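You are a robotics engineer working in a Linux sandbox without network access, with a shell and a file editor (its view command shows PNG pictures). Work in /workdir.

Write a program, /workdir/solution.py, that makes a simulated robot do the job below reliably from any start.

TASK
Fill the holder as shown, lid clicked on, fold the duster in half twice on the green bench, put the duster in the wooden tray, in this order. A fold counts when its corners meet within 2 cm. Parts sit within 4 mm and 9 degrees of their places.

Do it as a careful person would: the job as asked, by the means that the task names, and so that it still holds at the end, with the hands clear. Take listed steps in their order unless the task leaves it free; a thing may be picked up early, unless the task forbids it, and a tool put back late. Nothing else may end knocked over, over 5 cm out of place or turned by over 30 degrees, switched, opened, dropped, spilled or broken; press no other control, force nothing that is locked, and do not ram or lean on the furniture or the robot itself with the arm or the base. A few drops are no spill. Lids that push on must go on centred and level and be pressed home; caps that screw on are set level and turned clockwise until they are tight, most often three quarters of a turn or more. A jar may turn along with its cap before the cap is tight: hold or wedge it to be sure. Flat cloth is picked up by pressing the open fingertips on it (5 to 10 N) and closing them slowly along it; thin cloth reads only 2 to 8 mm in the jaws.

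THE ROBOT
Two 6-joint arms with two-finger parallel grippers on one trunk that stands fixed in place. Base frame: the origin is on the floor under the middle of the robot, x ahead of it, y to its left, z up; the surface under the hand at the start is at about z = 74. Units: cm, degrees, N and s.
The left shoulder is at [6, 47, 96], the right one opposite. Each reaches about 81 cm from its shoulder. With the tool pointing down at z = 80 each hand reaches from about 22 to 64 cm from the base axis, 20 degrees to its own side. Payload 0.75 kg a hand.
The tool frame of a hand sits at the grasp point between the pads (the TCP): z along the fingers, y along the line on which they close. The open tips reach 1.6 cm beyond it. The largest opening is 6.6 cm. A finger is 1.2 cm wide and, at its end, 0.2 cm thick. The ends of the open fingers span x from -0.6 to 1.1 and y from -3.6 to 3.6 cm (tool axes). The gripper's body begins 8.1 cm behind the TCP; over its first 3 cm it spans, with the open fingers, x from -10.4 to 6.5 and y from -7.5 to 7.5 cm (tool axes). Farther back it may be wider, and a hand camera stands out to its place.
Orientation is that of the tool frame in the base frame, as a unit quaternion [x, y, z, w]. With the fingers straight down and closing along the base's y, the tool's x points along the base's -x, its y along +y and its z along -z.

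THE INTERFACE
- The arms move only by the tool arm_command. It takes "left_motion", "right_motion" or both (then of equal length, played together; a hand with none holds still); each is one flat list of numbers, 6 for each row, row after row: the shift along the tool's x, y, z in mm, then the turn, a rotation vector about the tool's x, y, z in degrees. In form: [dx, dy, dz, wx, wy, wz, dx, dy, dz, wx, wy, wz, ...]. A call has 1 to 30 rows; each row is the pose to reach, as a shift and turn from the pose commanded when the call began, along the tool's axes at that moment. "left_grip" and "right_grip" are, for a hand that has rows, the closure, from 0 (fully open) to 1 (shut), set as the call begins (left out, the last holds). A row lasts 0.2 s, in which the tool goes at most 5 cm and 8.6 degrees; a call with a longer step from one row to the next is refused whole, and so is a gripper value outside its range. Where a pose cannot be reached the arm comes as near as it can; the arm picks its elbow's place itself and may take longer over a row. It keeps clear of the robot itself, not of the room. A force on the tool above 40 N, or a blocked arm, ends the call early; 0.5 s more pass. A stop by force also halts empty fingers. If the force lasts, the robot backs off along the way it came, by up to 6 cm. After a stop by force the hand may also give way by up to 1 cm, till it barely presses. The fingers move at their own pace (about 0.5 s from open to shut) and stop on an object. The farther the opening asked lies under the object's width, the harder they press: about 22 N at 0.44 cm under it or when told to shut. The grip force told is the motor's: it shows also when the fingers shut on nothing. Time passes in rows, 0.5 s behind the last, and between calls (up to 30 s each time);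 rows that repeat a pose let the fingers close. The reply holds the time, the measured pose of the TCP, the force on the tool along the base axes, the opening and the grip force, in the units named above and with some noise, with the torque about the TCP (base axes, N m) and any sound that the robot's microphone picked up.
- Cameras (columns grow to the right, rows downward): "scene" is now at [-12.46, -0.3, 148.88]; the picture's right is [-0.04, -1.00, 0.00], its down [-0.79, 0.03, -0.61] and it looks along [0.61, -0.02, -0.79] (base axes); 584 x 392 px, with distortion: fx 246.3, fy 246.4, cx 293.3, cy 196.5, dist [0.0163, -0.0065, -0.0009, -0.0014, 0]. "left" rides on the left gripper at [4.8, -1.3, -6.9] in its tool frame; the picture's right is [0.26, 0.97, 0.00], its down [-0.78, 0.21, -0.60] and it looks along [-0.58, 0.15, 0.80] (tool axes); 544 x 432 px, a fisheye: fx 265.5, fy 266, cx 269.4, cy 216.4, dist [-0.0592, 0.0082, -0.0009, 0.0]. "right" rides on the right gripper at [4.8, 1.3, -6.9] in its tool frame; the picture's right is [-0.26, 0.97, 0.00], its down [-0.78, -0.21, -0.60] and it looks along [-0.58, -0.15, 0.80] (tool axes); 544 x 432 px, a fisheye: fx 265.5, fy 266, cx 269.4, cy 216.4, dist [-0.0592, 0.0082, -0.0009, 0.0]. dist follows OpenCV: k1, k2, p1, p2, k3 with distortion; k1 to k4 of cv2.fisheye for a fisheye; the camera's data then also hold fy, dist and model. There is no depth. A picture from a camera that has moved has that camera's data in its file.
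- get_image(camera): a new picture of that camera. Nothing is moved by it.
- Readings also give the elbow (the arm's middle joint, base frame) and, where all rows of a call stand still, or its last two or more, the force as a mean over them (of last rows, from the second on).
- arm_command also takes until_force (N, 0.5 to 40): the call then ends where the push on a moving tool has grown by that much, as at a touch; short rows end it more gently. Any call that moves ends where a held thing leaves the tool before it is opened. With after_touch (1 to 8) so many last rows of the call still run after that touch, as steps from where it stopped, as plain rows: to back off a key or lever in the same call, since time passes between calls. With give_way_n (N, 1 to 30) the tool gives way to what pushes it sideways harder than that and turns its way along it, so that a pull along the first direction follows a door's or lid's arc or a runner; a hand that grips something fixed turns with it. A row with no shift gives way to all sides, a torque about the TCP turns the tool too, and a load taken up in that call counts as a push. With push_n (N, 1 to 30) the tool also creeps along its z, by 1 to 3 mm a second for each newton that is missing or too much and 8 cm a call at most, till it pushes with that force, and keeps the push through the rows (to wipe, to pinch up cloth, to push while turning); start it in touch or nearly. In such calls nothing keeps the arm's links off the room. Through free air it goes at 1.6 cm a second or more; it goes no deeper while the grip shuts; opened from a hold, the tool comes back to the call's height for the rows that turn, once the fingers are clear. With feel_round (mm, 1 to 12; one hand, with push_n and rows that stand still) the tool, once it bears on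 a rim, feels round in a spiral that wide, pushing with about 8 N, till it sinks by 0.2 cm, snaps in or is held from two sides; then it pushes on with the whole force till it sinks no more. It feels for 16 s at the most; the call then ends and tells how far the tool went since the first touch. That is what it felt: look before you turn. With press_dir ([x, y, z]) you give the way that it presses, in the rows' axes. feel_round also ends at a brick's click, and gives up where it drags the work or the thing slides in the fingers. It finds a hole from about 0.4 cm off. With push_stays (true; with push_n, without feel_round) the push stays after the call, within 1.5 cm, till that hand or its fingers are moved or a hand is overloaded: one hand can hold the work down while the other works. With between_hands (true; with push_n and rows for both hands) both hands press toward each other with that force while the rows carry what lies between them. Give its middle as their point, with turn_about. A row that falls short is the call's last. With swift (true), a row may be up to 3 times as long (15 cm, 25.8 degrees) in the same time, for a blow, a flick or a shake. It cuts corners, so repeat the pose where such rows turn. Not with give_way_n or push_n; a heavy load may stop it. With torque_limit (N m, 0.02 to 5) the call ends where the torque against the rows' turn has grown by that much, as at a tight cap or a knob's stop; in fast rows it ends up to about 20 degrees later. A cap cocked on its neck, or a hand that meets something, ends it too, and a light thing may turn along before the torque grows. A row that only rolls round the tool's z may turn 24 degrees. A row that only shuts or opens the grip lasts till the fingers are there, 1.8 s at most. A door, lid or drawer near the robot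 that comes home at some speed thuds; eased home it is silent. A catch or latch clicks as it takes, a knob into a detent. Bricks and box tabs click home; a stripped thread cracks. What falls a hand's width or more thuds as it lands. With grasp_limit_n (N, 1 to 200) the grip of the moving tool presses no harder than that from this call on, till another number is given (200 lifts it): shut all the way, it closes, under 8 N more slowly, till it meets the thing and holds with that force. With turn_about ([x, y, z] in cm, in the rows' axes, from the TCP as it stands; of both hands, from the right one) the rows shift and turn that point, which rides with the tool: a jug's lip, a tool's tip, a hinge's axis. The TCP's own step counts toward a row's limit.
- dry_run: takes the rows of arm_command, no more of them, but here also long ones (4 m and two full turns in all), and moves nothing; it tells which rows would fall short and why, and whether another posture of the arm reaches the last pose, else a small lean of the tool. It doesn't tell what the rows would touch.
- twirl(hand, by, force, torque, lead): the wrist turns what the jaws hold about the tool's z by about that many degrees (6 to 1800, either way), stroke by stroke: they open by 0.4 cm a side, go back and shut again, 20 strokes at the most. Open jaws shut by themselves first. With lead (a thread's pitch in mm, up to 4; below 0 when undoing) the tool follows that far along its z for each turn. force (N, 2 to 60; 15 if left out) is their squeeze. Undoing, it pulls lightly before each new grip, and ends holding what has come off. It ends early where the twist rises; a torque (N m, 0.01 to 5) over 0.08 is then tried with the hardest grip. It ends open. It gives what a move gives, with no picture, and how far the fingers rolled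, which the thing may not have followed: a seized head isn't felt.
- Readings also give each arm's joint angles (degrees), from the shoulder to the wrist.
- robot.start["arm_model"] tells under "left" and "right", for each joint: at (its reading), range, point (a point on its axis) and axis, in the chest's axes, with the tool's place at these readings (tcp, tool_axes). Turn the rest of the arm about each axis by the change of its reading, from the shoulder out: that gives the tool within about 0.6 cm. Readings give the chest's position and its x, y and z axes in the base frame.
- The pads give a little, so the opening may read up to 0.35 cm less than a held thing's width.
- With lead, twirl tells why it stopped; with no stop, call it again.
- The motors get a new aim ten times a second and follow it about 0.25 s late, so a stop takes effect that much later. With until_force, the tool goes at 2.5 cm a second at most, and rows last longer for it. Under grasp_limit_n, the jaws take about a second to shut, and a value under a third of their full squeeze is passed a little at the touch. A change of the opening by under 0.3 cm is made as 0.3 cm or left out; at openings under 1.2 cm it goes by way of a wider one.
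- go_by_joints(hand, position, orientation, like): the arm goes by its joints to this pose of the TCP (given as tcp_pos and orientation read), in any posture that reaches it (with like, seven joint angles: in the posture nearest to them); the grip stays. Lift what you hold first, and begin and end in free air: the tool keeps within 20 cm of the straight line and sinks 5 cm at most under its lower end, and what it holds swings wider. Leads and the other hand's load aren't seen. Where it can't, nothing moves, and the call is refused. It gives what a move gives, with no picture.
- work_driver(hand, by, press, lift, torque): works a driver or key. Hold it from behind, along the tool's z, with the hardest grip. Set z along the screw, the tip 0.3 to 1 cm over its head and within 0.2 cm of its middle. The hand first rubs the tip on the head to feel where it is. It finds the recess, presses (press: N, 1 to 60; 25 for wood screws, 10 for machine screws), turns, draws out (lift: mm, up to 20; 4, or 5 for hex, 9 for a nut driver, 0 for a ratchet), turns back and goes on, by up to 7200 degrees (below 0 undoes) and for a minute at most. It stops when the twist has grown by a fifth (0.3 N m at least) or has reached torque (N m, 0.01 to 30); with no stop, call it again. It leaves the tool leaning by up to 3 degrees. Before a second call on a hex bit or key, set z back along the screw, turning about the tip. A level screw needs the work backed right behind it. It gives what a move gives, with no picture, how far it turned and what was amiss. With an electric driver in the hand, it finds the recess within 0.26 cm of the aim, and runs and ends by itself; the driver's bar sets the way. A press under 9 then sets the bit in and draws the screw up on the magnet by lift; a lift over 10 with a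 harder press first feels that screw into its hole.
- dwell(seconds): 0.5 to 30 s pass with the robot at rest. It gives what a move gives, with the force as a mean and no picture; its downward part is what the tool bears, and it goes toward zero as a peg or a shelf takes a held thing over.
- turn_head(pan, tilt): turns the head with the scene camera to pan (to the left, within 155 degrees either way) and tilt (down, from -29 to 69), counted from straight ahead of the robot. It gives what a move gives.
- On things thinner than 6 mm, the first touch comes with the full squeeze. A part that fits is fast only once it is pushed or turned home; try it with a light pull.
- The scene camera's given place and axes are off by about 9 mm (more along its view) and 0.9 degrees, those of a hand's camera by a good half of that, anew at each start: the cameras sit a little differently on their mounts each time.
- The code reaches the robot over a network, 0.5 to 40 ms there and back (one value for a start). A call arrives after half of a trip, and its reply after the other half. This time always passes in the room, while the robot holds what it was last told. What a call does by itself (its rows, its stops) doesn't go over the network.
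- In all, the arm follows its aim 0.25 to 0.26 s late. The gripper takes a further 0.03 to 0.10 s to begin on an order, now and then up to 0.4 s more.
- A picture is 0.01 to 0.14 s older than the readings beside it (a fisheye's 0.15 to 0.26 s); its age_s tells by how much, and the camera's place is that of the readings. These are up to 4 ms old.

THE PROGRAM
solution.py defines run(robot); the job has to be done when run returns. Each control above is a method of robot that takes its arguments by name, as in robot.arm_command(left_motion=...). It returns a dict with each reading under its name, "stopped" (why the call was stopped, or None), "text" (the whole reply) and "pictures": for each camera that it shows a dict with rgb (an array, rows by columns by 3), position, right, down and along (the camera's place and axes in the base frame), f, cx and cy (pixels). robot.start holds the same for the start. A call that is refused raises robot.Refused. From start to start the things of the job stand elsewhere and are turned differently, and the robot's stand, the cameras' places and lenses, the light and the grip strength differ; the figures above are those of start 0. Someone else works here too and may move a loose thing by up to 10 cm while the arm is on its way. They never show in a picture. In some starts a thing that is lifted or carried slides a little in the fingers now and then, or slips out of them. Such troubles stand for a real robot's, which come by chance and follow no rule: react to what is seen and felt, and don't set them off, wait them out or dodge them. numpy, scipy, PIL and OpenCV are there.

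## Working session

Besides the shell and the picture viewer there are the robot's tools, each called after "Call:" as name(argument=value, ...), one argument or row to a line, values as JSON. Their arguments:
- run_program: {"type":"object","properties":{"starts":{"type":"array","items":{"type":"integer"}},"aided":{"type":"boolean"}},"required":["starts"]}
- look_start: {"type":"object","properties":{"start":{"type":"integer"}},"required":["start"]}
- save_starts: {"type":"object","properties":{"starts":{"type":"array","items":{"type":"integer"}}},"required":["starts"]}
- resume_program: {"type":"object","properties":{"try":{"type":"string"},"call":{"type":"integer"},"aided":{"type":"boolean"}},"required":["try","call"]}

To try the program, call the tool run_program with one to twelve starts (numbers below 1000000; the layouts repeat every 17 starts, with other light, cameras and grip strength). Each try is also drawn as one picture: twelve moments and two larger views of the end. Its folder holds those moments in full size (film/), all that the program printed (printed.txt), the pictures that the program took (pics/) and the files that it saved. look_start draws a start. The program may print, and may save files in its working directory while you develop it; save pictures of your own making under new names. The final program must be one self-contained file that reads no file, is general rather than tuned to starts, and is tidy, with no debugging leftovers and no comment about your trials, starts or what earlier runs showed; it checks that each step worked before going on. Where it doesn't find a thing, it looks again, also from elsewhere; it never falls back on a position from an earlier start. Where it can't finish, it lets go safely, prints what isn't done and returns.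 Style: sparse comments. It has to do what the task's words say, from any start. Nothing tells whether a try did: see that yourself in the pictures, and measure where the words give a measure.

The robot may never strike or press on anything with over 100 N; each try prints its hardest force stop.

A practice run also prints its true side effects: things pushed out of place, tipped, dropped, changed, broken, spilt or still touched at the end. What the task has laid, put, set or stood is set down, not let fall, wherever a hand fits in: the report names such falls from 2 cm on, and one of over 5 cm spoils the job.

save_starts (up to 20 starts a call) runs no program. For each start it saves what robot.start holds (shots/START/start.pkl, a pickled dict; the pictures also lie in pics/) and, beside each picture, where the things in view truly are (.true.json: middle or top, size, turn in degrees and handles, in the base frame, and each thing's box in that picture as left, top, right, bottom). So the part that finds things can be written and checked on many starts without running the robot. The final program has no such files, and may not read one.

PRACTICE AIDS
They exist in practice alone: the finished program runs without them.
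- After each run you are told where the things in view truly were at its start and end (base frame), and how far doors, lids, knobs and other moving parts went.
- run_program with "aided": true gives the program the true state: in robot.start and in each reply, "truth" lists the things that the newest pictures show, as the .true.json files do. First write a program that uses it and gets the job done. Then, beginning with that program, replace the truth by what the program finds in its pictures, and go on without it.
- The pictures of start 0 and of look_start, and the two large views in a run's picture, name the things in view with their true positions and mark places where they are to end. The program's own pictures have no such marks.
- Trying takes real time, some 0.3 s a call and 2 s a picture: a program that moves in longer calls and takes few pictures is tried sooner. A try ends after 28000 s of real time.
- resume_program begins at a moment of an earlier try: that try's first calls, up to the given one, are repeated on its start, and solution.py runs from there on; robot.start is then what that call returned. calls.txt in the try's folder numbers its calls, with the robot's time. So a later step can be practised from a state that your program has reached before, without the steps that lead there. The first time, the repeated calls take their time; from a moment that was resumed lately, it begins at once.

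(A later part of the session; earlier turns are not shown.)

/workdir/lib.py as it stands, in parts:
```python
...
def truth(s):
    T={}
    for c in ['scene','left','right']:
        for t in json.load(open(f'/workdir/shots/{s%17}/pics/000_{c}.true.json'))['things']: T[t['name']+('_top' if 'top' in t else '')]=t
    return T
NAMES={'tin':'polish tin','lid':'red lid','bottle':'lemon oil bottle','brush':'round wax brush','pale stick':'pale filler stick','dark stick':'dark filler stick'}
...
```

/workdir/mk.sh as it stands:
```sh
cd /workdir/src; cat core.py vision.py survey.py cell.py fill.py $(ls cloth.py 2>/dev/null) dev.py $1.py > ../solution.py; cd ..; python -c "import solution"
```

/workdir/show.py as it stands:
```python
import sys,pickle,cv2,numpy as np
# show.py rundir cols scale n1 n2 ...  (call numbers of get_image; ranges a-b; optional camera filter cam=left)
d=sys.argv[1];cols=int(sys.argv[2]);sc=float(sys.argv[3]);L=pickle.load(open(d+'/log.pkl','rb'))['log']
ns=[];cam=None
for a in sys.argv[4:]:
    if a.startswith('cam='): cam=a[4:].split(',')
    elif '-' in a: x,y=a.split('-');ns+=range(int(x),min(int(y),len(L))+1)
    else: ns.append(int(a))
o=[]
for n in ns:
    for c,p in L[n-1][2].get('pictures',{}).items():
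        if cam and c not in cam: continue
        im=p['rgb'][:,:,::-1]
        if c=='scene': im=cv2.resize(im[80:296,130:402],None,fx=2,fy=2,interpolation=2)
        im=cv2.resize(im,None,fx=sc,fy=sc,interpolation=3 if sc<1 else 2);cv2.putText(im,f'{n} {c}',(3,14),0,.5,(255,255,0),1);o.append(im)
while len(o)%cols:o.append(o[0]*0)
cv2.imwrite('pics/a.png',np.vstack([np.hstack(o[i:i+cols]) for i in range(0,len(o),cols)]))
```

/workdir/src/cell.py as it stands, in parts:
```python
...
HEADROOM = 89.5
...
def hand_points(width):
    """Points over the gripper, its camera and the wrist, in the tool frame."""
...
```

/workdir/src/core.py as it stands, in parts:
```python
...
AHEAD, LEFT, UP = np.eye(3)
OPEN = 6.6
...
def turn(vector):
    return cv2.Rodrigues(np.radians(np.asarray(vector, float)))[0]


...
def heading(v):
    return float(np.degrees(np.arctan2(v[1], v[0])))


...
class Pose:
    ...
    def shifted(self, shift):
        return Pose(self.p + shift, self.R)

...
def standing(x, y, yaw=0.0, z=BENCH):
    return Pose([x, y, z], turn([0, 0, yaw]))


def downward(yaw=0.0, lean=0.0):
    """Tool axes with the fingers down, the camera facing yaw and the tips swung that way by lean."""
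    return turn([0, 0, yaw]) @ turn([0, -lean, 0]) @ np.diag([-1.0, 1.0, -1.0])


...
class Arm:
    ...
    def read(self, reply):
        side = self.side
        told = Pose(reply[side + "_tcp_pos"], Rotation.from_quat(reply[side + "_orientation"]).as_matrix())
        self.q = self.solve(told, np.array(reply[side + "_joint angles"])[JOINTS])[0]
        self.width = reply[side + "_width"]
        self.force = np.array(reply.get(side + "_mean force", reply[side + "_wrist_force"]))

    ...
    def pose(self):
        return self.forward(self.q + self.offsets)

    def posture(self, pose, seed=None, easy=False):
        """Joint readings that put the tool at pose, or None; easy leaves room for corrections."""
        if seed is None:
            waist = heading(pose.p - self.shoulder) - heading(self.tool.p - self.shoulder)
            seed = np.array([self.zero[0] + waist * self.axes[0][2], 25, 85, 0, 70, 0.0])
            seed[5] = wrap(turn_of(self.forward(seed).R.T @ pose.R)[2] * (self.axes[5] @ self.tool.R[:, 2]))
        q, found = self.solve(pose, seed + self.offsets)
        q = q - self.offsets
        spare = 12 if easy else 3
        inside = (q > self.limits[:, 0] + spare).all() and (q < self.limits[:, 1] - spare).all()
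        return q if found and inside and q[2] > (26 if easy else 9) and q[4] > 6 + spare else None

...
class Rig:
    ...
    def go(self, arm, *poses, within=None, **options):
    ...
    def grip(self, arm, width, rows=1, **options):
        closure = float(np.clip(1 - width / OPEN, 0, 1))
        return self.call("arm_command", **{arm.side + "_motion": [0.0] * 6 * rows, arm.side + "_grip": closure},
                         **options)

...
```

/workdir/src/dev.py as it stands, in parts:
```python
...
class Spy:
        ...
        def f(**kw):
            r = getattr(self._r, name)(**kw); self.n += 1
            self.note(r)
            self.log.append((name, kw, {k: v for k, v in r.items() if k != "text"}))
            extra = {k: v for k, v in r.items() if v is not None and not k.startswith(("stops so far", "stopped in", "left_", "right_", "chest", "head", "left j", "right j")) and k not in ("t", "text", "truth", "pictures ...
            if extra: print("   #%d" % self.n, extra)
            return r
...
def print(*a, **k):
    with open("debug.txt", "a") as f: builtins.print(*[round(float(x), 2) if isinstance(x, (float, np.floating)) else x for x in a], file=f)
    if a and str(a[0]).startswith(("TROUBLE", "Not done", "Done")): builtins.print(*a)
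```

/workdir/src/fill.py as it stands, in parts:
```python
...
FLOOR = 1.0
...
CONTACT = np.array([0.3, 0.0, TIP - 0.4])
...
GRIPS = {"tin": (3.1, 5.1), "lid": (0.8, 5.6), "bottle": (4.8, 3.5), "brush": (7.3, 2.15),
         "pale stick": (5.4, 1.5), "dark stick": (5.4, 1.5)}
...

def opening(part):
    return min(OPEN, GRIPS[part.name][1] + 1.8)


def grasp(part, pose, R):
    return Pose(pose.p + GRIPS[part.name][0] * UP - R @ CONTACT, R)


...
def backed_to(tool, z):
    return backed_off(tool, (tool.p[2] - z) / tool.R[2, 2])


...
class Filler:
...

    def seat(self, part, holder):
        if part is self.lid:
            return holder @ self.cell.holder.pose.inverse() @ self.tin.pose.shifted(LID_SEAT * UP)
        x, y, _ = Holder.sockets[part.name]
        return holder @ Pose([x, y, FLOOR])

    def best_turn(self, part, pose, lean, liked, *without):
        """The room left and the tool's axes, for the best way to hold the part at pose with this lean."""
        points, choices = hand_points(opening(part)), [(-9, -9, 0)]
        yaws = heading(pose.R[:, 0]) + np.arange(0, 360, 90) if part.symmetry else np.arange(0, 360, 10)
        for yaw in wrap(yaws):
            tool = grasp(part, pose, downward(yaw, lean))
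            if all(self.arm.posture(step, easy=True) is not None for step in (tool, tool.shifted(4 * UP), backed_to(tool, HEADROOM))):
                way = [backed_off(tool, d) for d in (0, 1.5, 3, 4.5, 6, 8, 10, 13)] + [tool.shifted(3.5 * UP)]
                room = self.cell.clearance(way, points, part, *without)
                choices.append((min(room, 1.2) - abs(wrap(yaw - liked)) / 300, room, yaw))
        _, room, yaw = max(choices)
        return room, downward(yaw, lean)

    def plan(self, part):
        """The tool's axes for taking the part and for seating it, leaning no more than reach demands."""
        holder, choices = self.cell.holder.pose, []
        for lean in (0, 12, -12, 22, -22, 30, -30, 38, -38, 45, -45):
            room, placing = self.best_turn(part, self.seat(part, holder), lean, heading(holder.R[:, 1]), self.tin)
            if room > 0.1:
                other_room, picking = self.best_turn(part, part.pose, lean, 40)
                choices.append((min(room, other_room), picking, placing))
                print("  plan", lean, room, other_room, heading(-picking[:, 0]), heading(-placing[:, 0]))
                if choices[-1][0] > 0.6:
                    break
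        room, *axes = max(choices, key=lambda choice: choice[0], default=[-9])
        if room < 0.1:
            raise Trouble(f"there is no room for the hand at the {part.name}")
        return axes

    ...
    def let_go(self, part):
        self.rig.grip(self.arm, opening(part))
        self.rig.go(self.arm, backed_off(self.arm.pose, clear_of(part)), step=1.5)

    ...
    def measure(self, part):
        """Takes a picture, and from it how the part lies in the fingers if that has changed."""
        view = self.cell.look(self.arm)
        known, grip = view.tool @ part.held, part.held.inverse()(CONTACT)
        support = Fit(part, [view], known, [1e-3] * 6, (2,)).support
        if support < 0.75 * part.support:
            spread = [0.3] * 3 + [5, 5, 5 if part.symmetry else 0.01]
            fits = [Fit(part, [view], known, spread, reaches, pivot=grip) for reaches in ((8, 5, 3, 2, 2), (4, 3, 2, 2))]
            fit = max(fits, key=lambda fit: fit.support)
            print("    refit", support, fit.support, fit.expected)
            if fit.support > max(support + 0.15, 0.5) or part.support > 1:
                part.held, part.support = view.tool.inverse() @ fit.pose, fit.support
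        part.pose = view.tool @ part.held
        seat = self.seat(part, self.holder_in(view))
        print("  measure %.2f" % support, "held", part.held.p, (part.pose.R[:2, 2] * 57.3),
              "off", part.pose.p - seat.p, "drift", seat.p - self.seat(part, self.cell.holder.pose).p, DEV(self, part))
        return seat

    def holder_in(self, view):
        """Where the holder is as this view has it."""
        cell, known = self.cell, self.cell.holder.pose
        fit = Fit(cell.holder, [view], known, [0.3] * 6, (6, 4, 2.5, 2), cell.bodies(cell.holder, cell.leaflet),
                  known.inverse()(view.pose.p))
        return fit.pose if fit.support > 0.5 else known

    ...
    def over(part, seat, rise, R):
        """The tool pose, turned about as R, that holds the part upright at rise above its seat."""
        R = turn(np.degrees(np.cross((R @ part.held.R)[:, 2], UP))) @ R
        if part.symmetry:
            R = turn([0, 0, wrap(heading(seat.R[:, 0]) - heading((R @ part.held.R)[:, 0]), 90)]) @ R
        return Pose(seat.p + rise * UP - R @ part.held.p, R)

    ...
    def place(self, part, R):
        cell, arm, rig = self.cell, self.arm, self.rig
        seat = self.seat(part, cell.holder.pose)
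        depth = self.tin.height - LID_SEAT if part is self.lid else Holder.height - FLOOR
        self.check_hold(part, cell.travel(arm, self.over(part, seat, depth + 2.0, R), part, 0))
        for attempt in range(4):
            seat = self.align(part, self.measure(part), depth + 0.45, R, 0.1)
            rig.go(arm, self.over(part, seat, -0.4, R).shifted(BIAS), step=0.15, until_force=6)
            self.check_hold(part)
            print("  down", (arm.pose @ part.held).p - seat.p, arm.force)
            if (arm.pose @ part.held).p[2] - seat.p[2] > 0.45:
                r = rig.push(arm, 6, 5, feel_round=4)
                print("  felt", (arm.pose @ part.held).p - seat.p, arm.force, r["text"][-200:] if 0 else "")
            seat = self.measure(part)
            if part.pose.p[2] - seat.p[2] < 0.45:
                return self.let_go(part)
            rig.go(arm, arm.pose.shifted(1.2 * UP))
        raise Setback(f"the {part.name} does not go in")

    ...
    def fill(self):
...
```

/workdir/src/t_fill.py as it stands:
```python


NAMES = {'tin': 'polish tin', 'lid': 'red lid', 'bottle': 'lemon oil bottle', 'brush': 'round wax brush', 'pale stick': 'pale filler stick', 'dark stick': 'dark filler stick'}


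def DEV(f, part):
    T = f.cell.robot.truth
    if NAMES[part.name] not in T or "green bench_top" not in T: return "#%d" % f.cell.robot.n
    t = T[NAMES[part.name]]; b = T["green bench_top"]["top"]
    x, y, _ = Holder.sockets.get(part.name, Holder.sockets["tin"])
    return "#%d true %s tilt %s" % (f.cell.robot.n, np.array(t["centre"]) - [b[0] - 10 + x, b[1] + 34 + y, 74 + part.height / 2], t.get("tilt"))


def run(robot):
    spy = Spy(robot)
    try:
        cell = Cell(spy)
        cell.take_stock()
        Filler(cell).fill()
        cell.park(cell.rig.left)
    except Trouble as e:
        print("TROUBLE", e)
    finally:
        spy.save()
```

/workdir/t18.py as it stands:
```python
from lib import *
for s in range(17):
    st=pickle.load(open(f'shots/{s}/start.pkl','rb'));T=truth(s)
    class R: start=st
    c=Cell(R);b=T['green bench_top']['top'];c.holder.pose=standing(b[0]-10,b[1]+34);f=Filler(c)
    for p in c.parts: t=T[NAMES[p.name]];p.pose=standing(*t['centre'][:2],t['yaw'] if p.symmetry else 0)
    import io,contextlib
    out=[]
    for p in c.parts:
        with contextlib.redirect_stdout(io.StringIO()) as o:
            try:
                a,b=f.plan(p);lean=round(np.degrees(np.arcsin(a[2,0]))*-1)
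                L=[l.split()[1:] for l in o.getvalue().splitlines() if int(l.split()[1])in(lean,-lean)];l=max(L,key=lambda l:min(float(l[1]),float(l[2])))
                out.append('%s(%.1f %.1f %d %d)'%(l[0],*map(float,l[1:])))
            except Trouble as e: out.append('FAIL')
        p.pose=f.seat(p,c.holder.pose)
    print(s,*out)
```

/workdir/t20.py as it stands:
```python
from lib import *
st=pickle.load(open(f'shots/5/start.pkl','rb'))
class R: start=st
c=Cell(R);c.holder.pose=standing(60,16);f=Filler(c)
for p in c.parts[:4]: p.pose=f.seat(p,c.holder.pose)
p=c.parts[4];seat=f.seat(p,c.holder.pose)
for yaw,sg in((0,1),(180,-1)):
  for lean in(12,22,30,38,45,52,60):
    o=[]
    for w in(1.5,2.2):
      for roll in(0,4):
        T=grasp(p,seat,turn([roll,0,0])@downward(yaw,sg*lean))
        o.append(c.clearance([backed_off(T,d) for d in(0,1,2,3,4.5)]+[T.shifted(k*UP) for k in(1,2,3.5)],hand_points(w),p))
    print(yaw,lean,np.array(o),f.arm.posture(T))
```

```bash
cd /workdir && python - <<'E'
s=open('src/fill.py').read()
s=s.replace('''def opening(part):
    return min(OPEN, GRIPS[part.name][1] + 1.8)


def grasp(part, pose, R):
    return Pose(pose.p + GRIPS[part.name][0] * UP - R @ CONTACT, R)
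''','''def opening(part, seated=False):
    return min(OPEN, GRIPS[part.name][1] + (0.7 if seated and part.symmetry else 1.8))


def tilt(axis, to):
    return turn(np.degrees(np.cross(axis, to)))


def grasp(part, pose, R):
    R = tilt(UP, pose.R[:, 2]) @ R
    return Pose(pose(GRIPS[part.name][0] * UP) - R @ CONTACT, R)
''')
s=s.replace('''    def seat(self, part, holder):
''','''    def seat(self, part, holder, entering=False):
        """The part's place; a stick enters tipped a little, which keeps the fingers off the brush."""
''').replace("return holder @ Pose([x, y, FLOOR])","return holder @ Pose([x, y, FLOOR], turn([3.0 if entering and part.symmetry else 0, 0, 0]))")
s=s.replace("def best_turn(self, part, pose, lean, liked, *without):","def best_turn(self, part, pose, width, lean, liked, *without):").replace("hand_points(opening(part)), [(-9","hand_points(width), [(-9")
s=s.replace('''        for lean in (0, 12, -12, 22, -22, 30, -30, 38, -38, 45, -45):
            room, placing = self.best_turn(part, self.seat(part, holder), lean, heading(holder.R[:, 1]), self.tin)
            if room > 0.1:
                other_room, picking = self.best_turn(part, part.pose, lean, 40)
                choices.append((min(room, other_room), picking, placing))
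''','''        seat = self.seat(part, holder, True)
        for lean in (0, 12, -12, 22, -22, 30, -30, 38, -38, 45, -45, 52, -52):
            room, placing = self.best_turn(part, seat, opening(part, True), lean, heading(holder.R[:, 1]), self.tin)
            if room > -0.2:
                other_room, picking = self.best_turn(part, part.pose, opening(part), lean, 40)
                choices.append((min(room + 0.65, other_room), picking, placing))
''').replace("if choices[-1][0] > 0.6:","if choices[-1][0] > 0.55:")
s=s.replace('''        self.rig.grip(self.arm, opening(part))
        self.rig.go(self.arm, backed_off''','''        self.rig.grip(self.arm, opening(part, True))
        self.rig.go(self.arm, backed_off''')
s=s.replace("R = turn(np.degrees(np.cross((R @ part.held.R)[:, 2], UP))) @ R","R = tilt((R @ part.held.R)[:, 2], seat.R[:, 2]) @ R")
s=s.replace("seat = self.seat(part, self.holder_in(view))\n        print(\"  measure","seat = self.seat(part, self.holder_in(view), True)\n        print(\"  measure")
s=s.replace("seat = self.seat(part, cell.holder.pose)\n        depth","seat = self.seat(part, cell.holder.pose, True)\n        depth")
s=s.replace("holds the part upright at rise above its seat","holds the part at rise above its seat")
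open('src/fill.py','w').write(s)
s=open('src/t_fill.py').read()
s=s.replace("def run(robot)","BIAS = np.zeros(3)\n\n\ndef run(robot)")
open('src/t_fill.py','w').write(s)
E
python t18.py | cut -d' ' -f1,14-30; sh mk.sh t_fill
```

```text
0 0(3.4 4.5 40 90) 0(1.3 3.2 -1 90) 0(1.3 6.1 76 90)
1 12(1.7 8.3 40 40) -22(0.3 2.5 65 -180) 12(0.5 9.6 59 0)
2 12(1.7 6.9 40 40) -22(0.3 5.2 12 -180) 12(0.5 3.7 79 0)
3 0(3.4 1.7 10 90) 0(1.3 10.3 37 90) 0(1.3 3.2 7 90)
4 0(3.4 5.3 40 90) 0(1.3 1.6 65 90) 0(1.3 6.5 70 90)
5 22(1.4 7.5 40 -59) FAIL -38(2.4 4.3 -130 -180)
6 0(3.4 7.5 40 90) 0(1.3 1.4 40 90) 0(1.3 6.9 56 90)
7 0(3.4 6.1 40 90) 22(0.4 10.6 78 0) 12(0.5 2.1 26 0)
8 0(3.4 2.8 40 90) 0(1.3 2.5 8 90) 0(1.3 8.1 26 90)
9 0(3.4 5.8 40 90) 0(1.3 3.1 42 90) 0(1.3 4.7 35 90)
10 0(3.4 2.3 40 90) 22(0.4 1.4 1 0) 12(0.5 4.2 74 0)
11 0(3.4 4.6 40 90) 0(1.3 2.2 64 90) 0(1.3 4.5 46 90)
12 0(3.4 5.6 40 90) 0(1.3 6.5 14 90) 0(1.3 4.7 11 90)
13 0(3.4 2.6 40 90) 0(1.3 8.4 23 90) 0(1.3 2.9 38 90)
14 0(3.4 4.8 40 90) 0(1.3 2.2 55 90) 0(1.3 3.3 65 90)
15 12(1.7 11.0 40 40) -22(0.3 4.8 114 -180) 12(0.5 10.6 51 0)
16 0(3.4 9.4 40 90) 12(0.3 2.1 -22 0) 0(1.3 5.0 16 90)
```

```bash
cd /workdir && cat >> t20.py <<'E'
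seat=f.seat(p,c.holder.pose,True);T=truth(5);t=T[NAMES[p.name]];p.pose=standing(*t['centre'][:2],t['yaw']);t=T[NAMES['pale stick']];c.parts[5].pose=standing(*t['centre'][:2],t['yaw'])
for lean in(45,52,-52,60,-60,68):
    tool=grasp(p,seat,downward(0 if lean>0 else 180,lean))
    print(lean,[f.arm.posture(s) for s in (tool,tool.shifted(4*UP),backed_to(tool,HEADROOM))],f.best_turn(p,seat,2.2,lean,90)[0],f.best_turn(p,p.pose,3.3,lean,40)[0])
E
python t20.py | tail -6
```

```text
45 [array([ 45.13,  64.33,  41.23, -43.55,  49.88,  65.48]), array([ 45.13,  60.81,  40.42, -41.23,  53.08,  61.75]), array([ 51.55,  44.07,  65.03, -47.21,  51.76,  74.28])] -9 2.223580438450199
52 [array([ 46.3 ,  62.27,  49.27, -57.21,  44.74,  78.91]), array([ 46.3 ,  58.2 ,  49.41, -54.05,  46.96,  74.38]), array([ 55.11,  40.5 ,  75.55, -61.1 ,  49.37,  89.83])] -9 4.905265320522773
-52 [array([ 46.55,  62.02,  50.79, -58.45,  44.25, -99.3 ]), array([  46.55,   57.84,   51.11,  -55.25,   46.36, -103.85]), array([ 56.01,  39.46,  77.53, -61.85,  49.64, -88.49])] -9 4.10957126071618
60 [array([ 47.46,  61.87,  55.2 , -74.02,  43.  ,  95.2 ]), array([ 47.46,  57.31,  56.17, -70.42,  44.1 ,  90.23]), array([ 60.5 ,  37.48,  86.39, -76.05,  52.15, 107.98])] -9 -1.0443575034635018
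-60 [array([ 47.66,  61.97,  56.13, -75.18,  42.91, -83.18]), array([ 47.66,  57.31,  57.28, -71.62,  43.92, -88.08]), array([ 61.76,  36.55,  88.21, -76.29,  52.99, -70.56])] -9 2.71061351160656
68 [array([ 48.39,  62.98,  58.62, -89.64,  44.93, 109.99]), array([ 48.39,  57.96,  60.43, -86.42,  45.04, 105.45]), array([ 69.2 ,  35.25,  96.82, -85.41,  61.2 , 123.76])] -9 -2.537992425592307
```

```bash
cd /workdir && python - <<'E'
s=open('src/core.py').read()
s=s.replace('''        spare = 12 if easy else 3
''','''        spare = np.array([8, 4, 8, 12, 12, 12]) if easy else 1.5
''').replace("q[2] > (26 if easy else 9) and q[4] > 6 + spare else None","q[2] > (26 if easy else 9) and q[4] > (18 if easy else 8) else None")
open('src/core.py','w').write(s)
E
python t18.py | sed -n 6p; sh mk.sh t_fill
```

```text
5 0(1.3 2.6 40 130) 0(2.2 1.9 50 130) 12(1.2 2.4 40 20) 22(1.4 7.5 40 -59) 45(0.4 2.2 20 0) 30(1.6 3.8 49 0)
```

Call:
run_program(
  starts=[5,1,3,12],
  aided=true,
)

```text
start 5: the program ran to its end; ended at 336 s after 199 calls; force stops 0; side effects: none; picture: runs/015_start5/film.png
truly, at the start (base frame, cm): polish tin middle [44.1, 8.6, 76.1], turned 127.0 degrees; lemon oil bottle middle [52.2, 24.5, 78.7], turned 74.0 degrees; round wax brush middle [38.4, 35.4, 79.6], turned 77.0 degrees; pale filler stick middle [51.1, 16.3, 77.1], turned -40.0 degrees; dark filler stick middle [38.1, 15.2, 77.1], turned -160.0 degrees; red lid middle [41.0, 26.1, 74.6], turned -126.0 degrees; duster middle [49.4, -19.0, 74.0], its own corners [[32.3, -0.7, 74.1], [31.5, -35.0, 74.1], [65.6, -36.5, 74.1], [66.5, -2.2, 74.1]], 100% lying open; green bench top [70.0, -18.0, 74.0], turned -90.0 degrees; wooden tray top [45.8, -51.6, 74.5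], turned -97.0 degrees
truly, at the end (base frame, cm): polish tin middle [59.9, 23.6, 77.1], turned 117.0 degrees; lemon oil bottle middle [59.9, 16.9, 79.7], turned 54.0 degrees; round wax brush middle [60.1, 11.3, 80.6], turned 36.0 degrees; pale filler stick middle [51.2, 16.3, 77.1], turned -40.0 degrees; dark filler stick middle [62.1, 6.7, 78.1], turned -178.0 degrees; red lid middle [59.9, 23.6, 78.8], turned -126.0 degrees; duster middle [49.4, -19.0, 74.0], its own corners [[32.3, -0.7, 74.1], [31.5, -35.0, 74.1], [65.6, -36.5, 74.1], [66.5, -2.2, 74.1]], 100% lying open; green bench top [70.0, -18.0, 74.0], turned -90.0 degrees; wooden tray top [45.8, -51.6, 74.5], turned -97.0 degrees; wooden tray middle [45.8, -51.6, 75.5], turned -97.0 degrees; leaflet middle [94.5, 13.3, 87.3], turned -100.0 degrees
TROUBLE the left hand can't reach [50.5 14.  83.6]

start 1: the program ran to its end; ended at 307 s after 188 calls; force stops 0; side effects: none; picture: runs/015_start1/film.png
truly, at the start (base frame, cm): polish tin middle [43.2, 41.5, 76.1], turned 173.0 degrees; lemon oil bottle middle [53.6, 24.0, 78.7], turned 21.0 degrees; round wax brush middle [43.6, 18.5, 79.6], turned 106.0 degrees; pale filler stick middle [43.3, 31.1, 77.1], turned -120.0 degrees; dark filler stick middle [36.4, 28.2, 77.1], turned -25.0 degrees; red lid middle [35.8, 20.1, 74.6], turned -146.0 degrees; duster middle [55.4, -4.8, 74.0], its own corners [[37.5, 12.7, 74.1], [38.3, -21.7, 74.1], [72.5, -21.5, 74.1], [71.6, 12.8, 74.1]], 100% lying open; green bench top [70.0, -8.0, 74.0], turned -90.0 degrees; wooden tray top [57.9, -45.8, 74.5], turned -88.0 degrees
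truly, at the end (base frame, cm): polish tin middle [60.0, 33.6, 77.1], turned -135.0 degrees; lemon oil bottle middle [60.1, 26.8, 79.7], turned 71.0 degrees; round wax brush middle [60.1, 21.4, 80.6], turned 106.0 degrees; pale filler stick middle [58.0, 16.6, 78.1], turned 179.0 degrees; dark filler stick middle [62.2, 16.6, 78.1], turned -90.0 degrees; red lid middle [60.0, 33.6, 78.8], turned -86.0 degrees; duster middle [55.4, -4.8, 74.0], its own corners [[37.5, 12.7, 74.1], [38.3, -21.7, 74.1], [72.5, -21.5, 74.1], [71.6, 12.8, 74.1]], 100% lying open; green bench top [70.0, -8.0, 74.0], turned -90.0 degrees; wooden tray top [57.9, -45.8, 74.5], turned -88.0 degrees; wooden tray middle [57.9, -45.8, 75.5], turned -88.0 degrees

start 3: the program ran to its end; ended at 351 s after 210 calls; force stops 0; side effects: none; picture: runs/015_start3/film.png
truly, at the start (base frame, cm): polish tin middle [36.4, 29.0, 76.1], turned -5.0 degrees; lemon oil bottle middle [26.7, 48.6, 78.7], turned 24.0 degrees; round wax brush middle [24.7, 40.5, 79.6], turned -137.0 degrees; pale filler stick middle [30.2, 33.5, 77.1], turned -83.0 degrees; dark filler stick middle [39.6, 57.8, 77.1], turned -53.0 degrees; red lid middle [27.3, 26.4, 74.6], turned 106.0 degrees; duster middle [39.9, 1.3, 74.0], its own corners [[20.8, 17.4, 74.1], [24.1, -16.8, 74.1], [58.1, -14.1, 74.1], [54.8, 20.0, 74.1]], 100% lying open; green bench top [60.0, 2.0, 74.0], turned -90.0 degrees; wooden tray middle [47.4, -35.8, 75.5], turned -75.0 degrees
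truly, at the end (base frame, cm): polish tin middle [50.0, 43.7, 77.1], turned 55.0 degrees; lemon oil bottle middle [50.1, 36.8, 79.7], turned 84.0 degrees; round wax brush middle [49.9, 31.4, 80.6], turned -58.0 degrees; pale filler stick middle [47.9, 26.6, 78.1], turned -1.0 degrees; dark filler stick middle [52.1, 26.6, 78.1], turned 0.0 degrees; red lid middle [50.0, 43.7, 78.8], turned 6.0 degrees; duster middle [39.9, 1.3, 74.0], its own corners [[20.8, 17.4, 74.1], [24.1, -16.8, 74.1], [58.1, -14.1, 74.1], [54.8, 20.0, 74.1]], 100% lying open; green bench top [60.0, 2.0, 74.0], turned -90.0 degrees; wooden tray top [47.4, -35.8, 74.5], turned -75.0 degrees; wooden tray middle [47.4, -35.8, 75.5], turned -75.0 degrees

start 12: the program ran to its end; ended at 340 s after 216 calls; force stops 0; side effects: none; picture: runs/015_start12/film.png
truly, at the start (base frame, cm): polish tin middle [27.4, 36.7, 76.1], turned -134.0 degrees; lemon oil bottle middle [26.7, 26.8, 78.7], turned 75.0 degrees; round wax brush middle [38.6, 44.1, 79.6], turned 120.0 degrees; pale filler stick middle [32.4, 51.0, 77.1], turned -79.0 degrees; dark filler stick middle [37.2, 35.7, 77.1], turned 15.0 degrees; red lid middle [31.7, 19.6, 74.6], turned 16.0 degrees; duster middle [40.2, -0.9, 74.0], its own corners [[23.2, 17.5, 74.1], [22.2, -16.9, 74.1], [56.4, -18.5, 74.1], [57.2, 15.8, 74.1]], 100% lying open; green bench top [60.0, -3.0, 74.0], turned -90.0 degrees; wooden tray top [51.3, -44.4, 74.5], turned -96.0 degrees
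truly, at the end (base frame, cm): polish tin middle [50.0, 38.6, 77.1], turned -134.0 degrees; lemon oil bottle middle [50.1, 31.9, 79.7], turned 125.0 degrees; round wax brush middle [50.0, 26.3, 80.6], turned 170.0 degrees; pale filler stick middle [48.0, 21.6, 78.1], turned 1.0 degrees; dark filler stick middle [40.6, 36.7, 74.8], turned -165.0 degrees; red lid middle [50.0, 38.6, 79.0], turned 37.0 degrees; duster middle [40.2, -0.9, 74.0], its own corners [[23.2, 17.5, 74.1], [22.2, -16.9, 74.1], [56.4, -18.5, 74.1], [57.2, 15.8, 74.1]], 100% lying open; green bench top [60.0, -3.0, 74.0], turned -90.0 degrees; wooden tray top [51.3, -44.4, 74.5], turned -96.0 degrees; wooden tray middle [51.3, -44.4, 75.5], turned -96.0 degrees
```

```bash
cd /workdir && for s in 5 1 3 12; do echo "=== $s"; grep -v "refine\|measure\|plan\|width\|refit\|^holder\|^tray\|^leaflet" runs/015_start$s/debug.txt | cut -c1-130 | awk '{printf "%s%s", ($0 ~ /^[a-z]/ ? "\n" : " |"), $0}' | sed 's/  */ /g'; echo; done
```

```text
=== 5

left 6 [ 0.8 -0.2 0.03 -0.22 -0.45 -1.85] [0.36 0.1 0.86 1.25 0.85 0.81 0.45 0.99]
tin # 16 | review bottle 1.0 0.14 | review bottle 1.0 0.07 | #37 {'stopped': "stopped in row 19 (left hand): the force on the tool changed by as much as was asked; the commanded pose now l | down [0.12 0.06 0.16] [-4. 1.4 -0.5] | seated 0.84 [ 0.1 -0.01 -0.02] [0.1 0.47] #41 true [0.1 0. 1. ] tilt 0
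lid # 41 | down [0.06 0.03 0.12] [-4.3 1.6 0.6] | seated 0.8 [0.04 0.02 0.16] [0.17 0.74] #66 true [0.1 0. 4.4] tilt 0 | #72 {'stopped': "stopped in row 11 (left hand): the force on the tool changed by as much as was asked; the commanded pose now l | #73 {'heard': 'snap'} | pushed 12 [-4.4 2.09 8.32] [ 0.46 -0.17 0.28]
bottle # 74 | #97 {'stopped': "stopped in row 11 (left hand): the force on the tool changed by as much as was asked; the commanded pose now l | down [-0.15 0.1 0.26] [-2. 1.6 -1.1] | seated 0.91 [-0.17 0.06 0.08] [0.24 0.15] #101 true [-0.1 0.1 1. ] tilt 0
brush # 101 | down [ 0.32 -0.15 0.01] [ 3.8 -2.2 2.8] | seated 0.76 [-0.06 -0.14 -0.13] [2.21 0.72] #139 true [ 0.1 -0.1 1. ] tilt 0
dark stick # 139 | SETBACK the parts no longer stand where they stood # 144 3.38
dark stick # 156 | #179 {'stopped': "stopped in row 9 (left hand): the force on the tool changed by as much as was asked; the commanded pose now l | down [ 0.04 -0.03 1.22] [-1.5 1.3 0.4] | felt [ 0.53 -0.01 -0.16] [-2.12 2.34 3.61] | seated 0.96 [ 0.09 0.08 -0.04] [0.6 0.22] #184 true [0. 0.1 1. ] tilt 0
pale stick # 184 | SETBACK the pale stick is not held as it should be # 197 1.91 |TROUBLE the left hand can't reach [50.5 14. 83.6]
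=== 1

left 6 [-0.49 -0.1 -0.09 1.42 -0.36 -1.46] [0.47 0.3 0.75 0.61 0.53 1.11 0.9 0.82]
tin # 16 | #38 {'stopped': "stopped in row 15 (left hand): the force on the tool changed by as much as was asked; the commanded pose now l | down [-0.02 0. 0.08] [-0.2 0.6 1.1] | seated 0.85 [ 0.03 -0.02 0.01] [0.09 0.67] #42 true [0. 0. 1.] tilt 0
lid # 42 | review bottle 0.64 0.29 | review pale stick 1.0 0.23 | #63 {'stopped': "stopped in row 14 (left hand): the force on the tool changed by as much as was asked; the commanded pose now l | down [ 0.09 -0.05 0.16] [-1.8 0.6 1.7] | seated 0.8 [ 0.13 -0.08 0.32] [0.65 2.32] #67 true [0.1 0. 4.4] tilt 0 | #71 {'heard': 'snap'} | pushed 12 [-5.43 1.26 10.3 ] [ 0.53 -0.14 0.13]
bottle # 72 | #104 {'stopped': "stopped in row 18 (left hand): the force on the tool changed by as much as was asked; the commanded pose now | down [ 0.15 -0.07 0.07] [ 0.1 -0.5 1.9] | seated 0.92 [ 0.12 -0.05 0.04] [0.03 0.25] #108 true [0.1 0. 1. ] tilt 0
brush # 108 | #130 {'stopped': "stopped in row 16 (left hand): the force on the tool changed by as much as was asked; the commanded pose now | down [ 0.08 -0.06 0.04] [ 2.5 -2. -0.2] | seated 0.6 [ 0.01 -0.15 -0.2 ] [0.95 1.88] #134 true [0.1 0. 1. ] tilt 0
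dark stick # 134 | down [ 0.13 -0.03 0.03] [-1.7 1.1 3.7] | seated 0.92 [ 0.06 -0.06 0.04] [0.11 0.04] #157 true [0.1 0. 1. ] tilt 0
pale stick # 157 | #183 {'stopped': "stopped in row 15 (left hand): the force on the tool changed by as much as was asked; the commanded pose now | down [ 0.21 -0.13 -0.02] [-0.8 0.6 1.3] | seated 1.0 [-0.02 -0.04 0.19] [-0.51 -0.04] #187 true [0.1 0. 1. ] tilt 0
=== 3

left 6 [ 0.9 -0.18 0.1 -0.95 -0.34 -0.95] [0.34 0.41 0.71 0.46 0.59 0.38 0.62 0.42]
tin # 16 | #43 {'stopped': "stopped in row 9 (left hand): the force on the tool changed by as much as was asked; the commanded pose now li | down [ 0.15 -0.01 1.26] [-1.7 -0.4 3.3] | felt [0.13 0.03 0.04] [-3. 0.43 3.9 ] | seated 0.98 [ 0.11 -0. 0.03] [0.62 0.61] #48 true [0.1 0. 1. ] tilt 0
lid # 48 | review pale stick 0.33 0.04 | #74 {'stopped': "stopped in row 13 (left hand): the force on the tool changed by as much as was asked; the commanded pose now l | down [-0.01 -0.03 0.25] [ 2. -0.3 4. ] | seated 0.8 [-0.07 -0.05 0.39] [ 0.39 -0.86] #78 true [0. 0.1 4.4] tilt 0 | #81 {'stopped': "stopped in row 10 (left hand): the force on the tool changed by as much as was asked; the commanded pose now l | #82 {'heard': 'snap'} | pushed 12 [-3.59 0.11 11.09] [ 0.28 -0.04 0.08]
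bottle # 83 | #115 {'stopped': "stopped in row 15 (left hand): the force on the tool changed by as much as was asked; the commanded pose now | down [0.15 0.03 0.06] [-0.3 0.2 5.4] | seated 0.91 [ 0.12 -0.02 -0.03] [0.15 0.92] #119 true [0.1 0. 1. ] tilt 0
brush # 119 | #149 {'stopped': "stopped in row 9 (left hand): the force on the tool changed by as much as was asked; the commanded pose now l | down [ 0.12 -0.1 1.14] [ 1.2 -0.1 0.4] | #150 {'the left tool went since the first touch': [-0.24, 0.21, -0.32]} | felt [-0.1 -0.08 -0.4 ] [-0.61 0.85 6.22] | seated 0.79 [-0.07 0.01 -0.17] [ 0.2 -0.33] #154 true [-0.1 0. 1. ] tilt 0
dark stick # 154 | #176 {'stopped': "stopped in row 16 (left hand): the force on the tool changed by as much as was asked; the commanded pose now | down [ 0. -0.02 0.05] [ 0.1 -1. 3.4] | seated 0.88 [ 0.13 -0.21 0.21] [-1.05 1.13] #180 true [0. 0. 1.] tilt 0
pale stick # 180 | #205 {'stopped': "stopped in row 15 (left hand): the force on the tool changed by as much as was asked; the commanded pose now | down [-0.04 -0.02 0.16] [-0.4 -0.5 0.6] | seated 0.93 [-0.04 0.15 0.13] [ 0.59 -1.6 ] #209 true [0. 0. 1.] tilt 0
=== 12

left 6 [ 0.96 0.18 -0.59 -2.63 -1.84 -4.76] [0.36 0.74 1.55 0.83 0.6 0.92 0.84 1.29]
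tin # 16 | #37 {'stopped': "stopped in row 16 (left hand): the force on the tool changed by as much as was asked; the commanded pose now l | down [ 0.11 -0.16 0.01] [1. 0.2 4.1] | seated 0.89 [ 0.1 -0.15 -0. ] [-0.18 0.65] #41 true [ 0.1 -0.1 1. ] tilt 0
lid # 41 | review dark stick 0.91 -0.51 | SETBACK the parts no longer stand where they stood # 44 6.56
lid # 56 | #79 {'stopped': "stopped in row 12 (left hand): the force on the tool changed by as much as was asked; the commanded pose now l | down [-0.05 0.02 0.17] [ 0. -0.3 2.5] | #81 {'heard': 'snap'} | seated 0.83 [-0.13 0.01 0.43] [-0.16 -0.72] #83 true [0. 0. 4.4] tilt 0 | #87 {'stopped': "stopped in row 10 (left hand): the force on the tool changed by as much as was asked; the commanded pose now l
bottle # 88 | #114 {'stopped': "stopped in row 16 (left hand): the force on the tool changed by as much as was asked; the commanded pose now | down [0.09 0.03 0.02] [-1.4 -0.5 3.9] | seated 0.96 [ 0.13 0.01 -0.03] [-0.03 0.85] #118 true [0.1 0.1 1. ] tilt 0
brush # 118 | #140 {'stopped': "stopped in row 15 (left hand): the force on the tool changed by as much as was asked; the commanded pose now | down [ 0.02 -0.03 -0.08] [-0.8 0.4 2.6] | seated 0.79 [ 0.01 0.07 -0.12] [-0.02 -0.69] #144 true [ 0. -0.1 1. ] tilt 0
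dark stick # 144 | SETBACK the dark stick is not to be seen # 144 3.97
dark stick # 156 | SETBACK the dark stick is not to be seen # 156 6.59
dark stick # 168 | SETBACK the parts no longer stand where they stood # 171 3.32
pale stick # 183 | #211 {'stopped': "stopped in row 17 (left hand): the force on the tool changed by as much as was asked; the commanded pose now | down [-0.09 -0.03 0.23] [-1.6 0.6 0.1] | seated 1.0 [ 0.06 -0.02 0.17] [-0.27 -0.64] #215 true [0.1 0. 1. ] tilt 0
```

```bash
cd /workdir && awk '/^dark stick # 139/,0' runs/015_start5/debug.txt | grep -v measure | cut -c1-150; python show.py runs/015_start5 4 0.7 143 144 188-199 cam=left
```

```text
dark stick # 139
  plan 45 0.26 2.23 19.37 -0.43
  refine dark stick 0.85 1.0 72 [38.09 14.88 74.  ]
  refine dark stick 0.84 0.1 72 [38.49 14.46 74.  ]
  SETBACK the parts no longer stand where they stood # 144 3.38
  refine dark stick 0.8 0.89 288 [37.84 14.77 74.  ]
  refine pale stick 0.88 0.88 262 [50.91 15.84 74.  ]
dark stick # 156
  plan 45 0.26 2.22 19.56 -0.43
  refine dark stick 0.85 1.0 72 [38.16 14.9  74.  ]
  refine dark stick 0.84 0.83 72 [38.39 15.01 74.  ]
  refine dark stick 0.81 0.88 72 [38.14 14.85 74.  ]
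  width 1.52 held [4.18 0.01 5.12]
    refit 0.77 1.0 57
   #179 {'stopped': "stopped in row 9 (left hand): the force on the tool changed by as much as was asked; the commanded pose now lies on the row's lin
  down [ 0.04 -0.03  1.22] [-1.5  1.3  0.4]
  felt [ 0.53 -0.01 -0.16] [-2.12  2.34  3.61] 
    refit 0.33 0.62 56
  seated 0.96 [ 0.09  0.08 -0.04] [0.6  0.22] #184 true [0.  0.1 1. ] tilt 0
pale stick # 184
  plan 30 1.52 4.19 45.01 -0.43
  refine pale stick 0.75 0.86 72 [51.06 15.84 74.  ]
  refine pale stick 0.75 0.72 72 [51.1  15.83 74.  ]
  refine pale stick 0.78 0.68 72 [50.98 15.92 74.  ]
  width 1.91 held [ 3.04 -0.05  5.98]
  SETBACK the pale stick is not held as it should be # 197 1.91
TROUBLE the left hand can't reach [50.5 14.  83.6]
```

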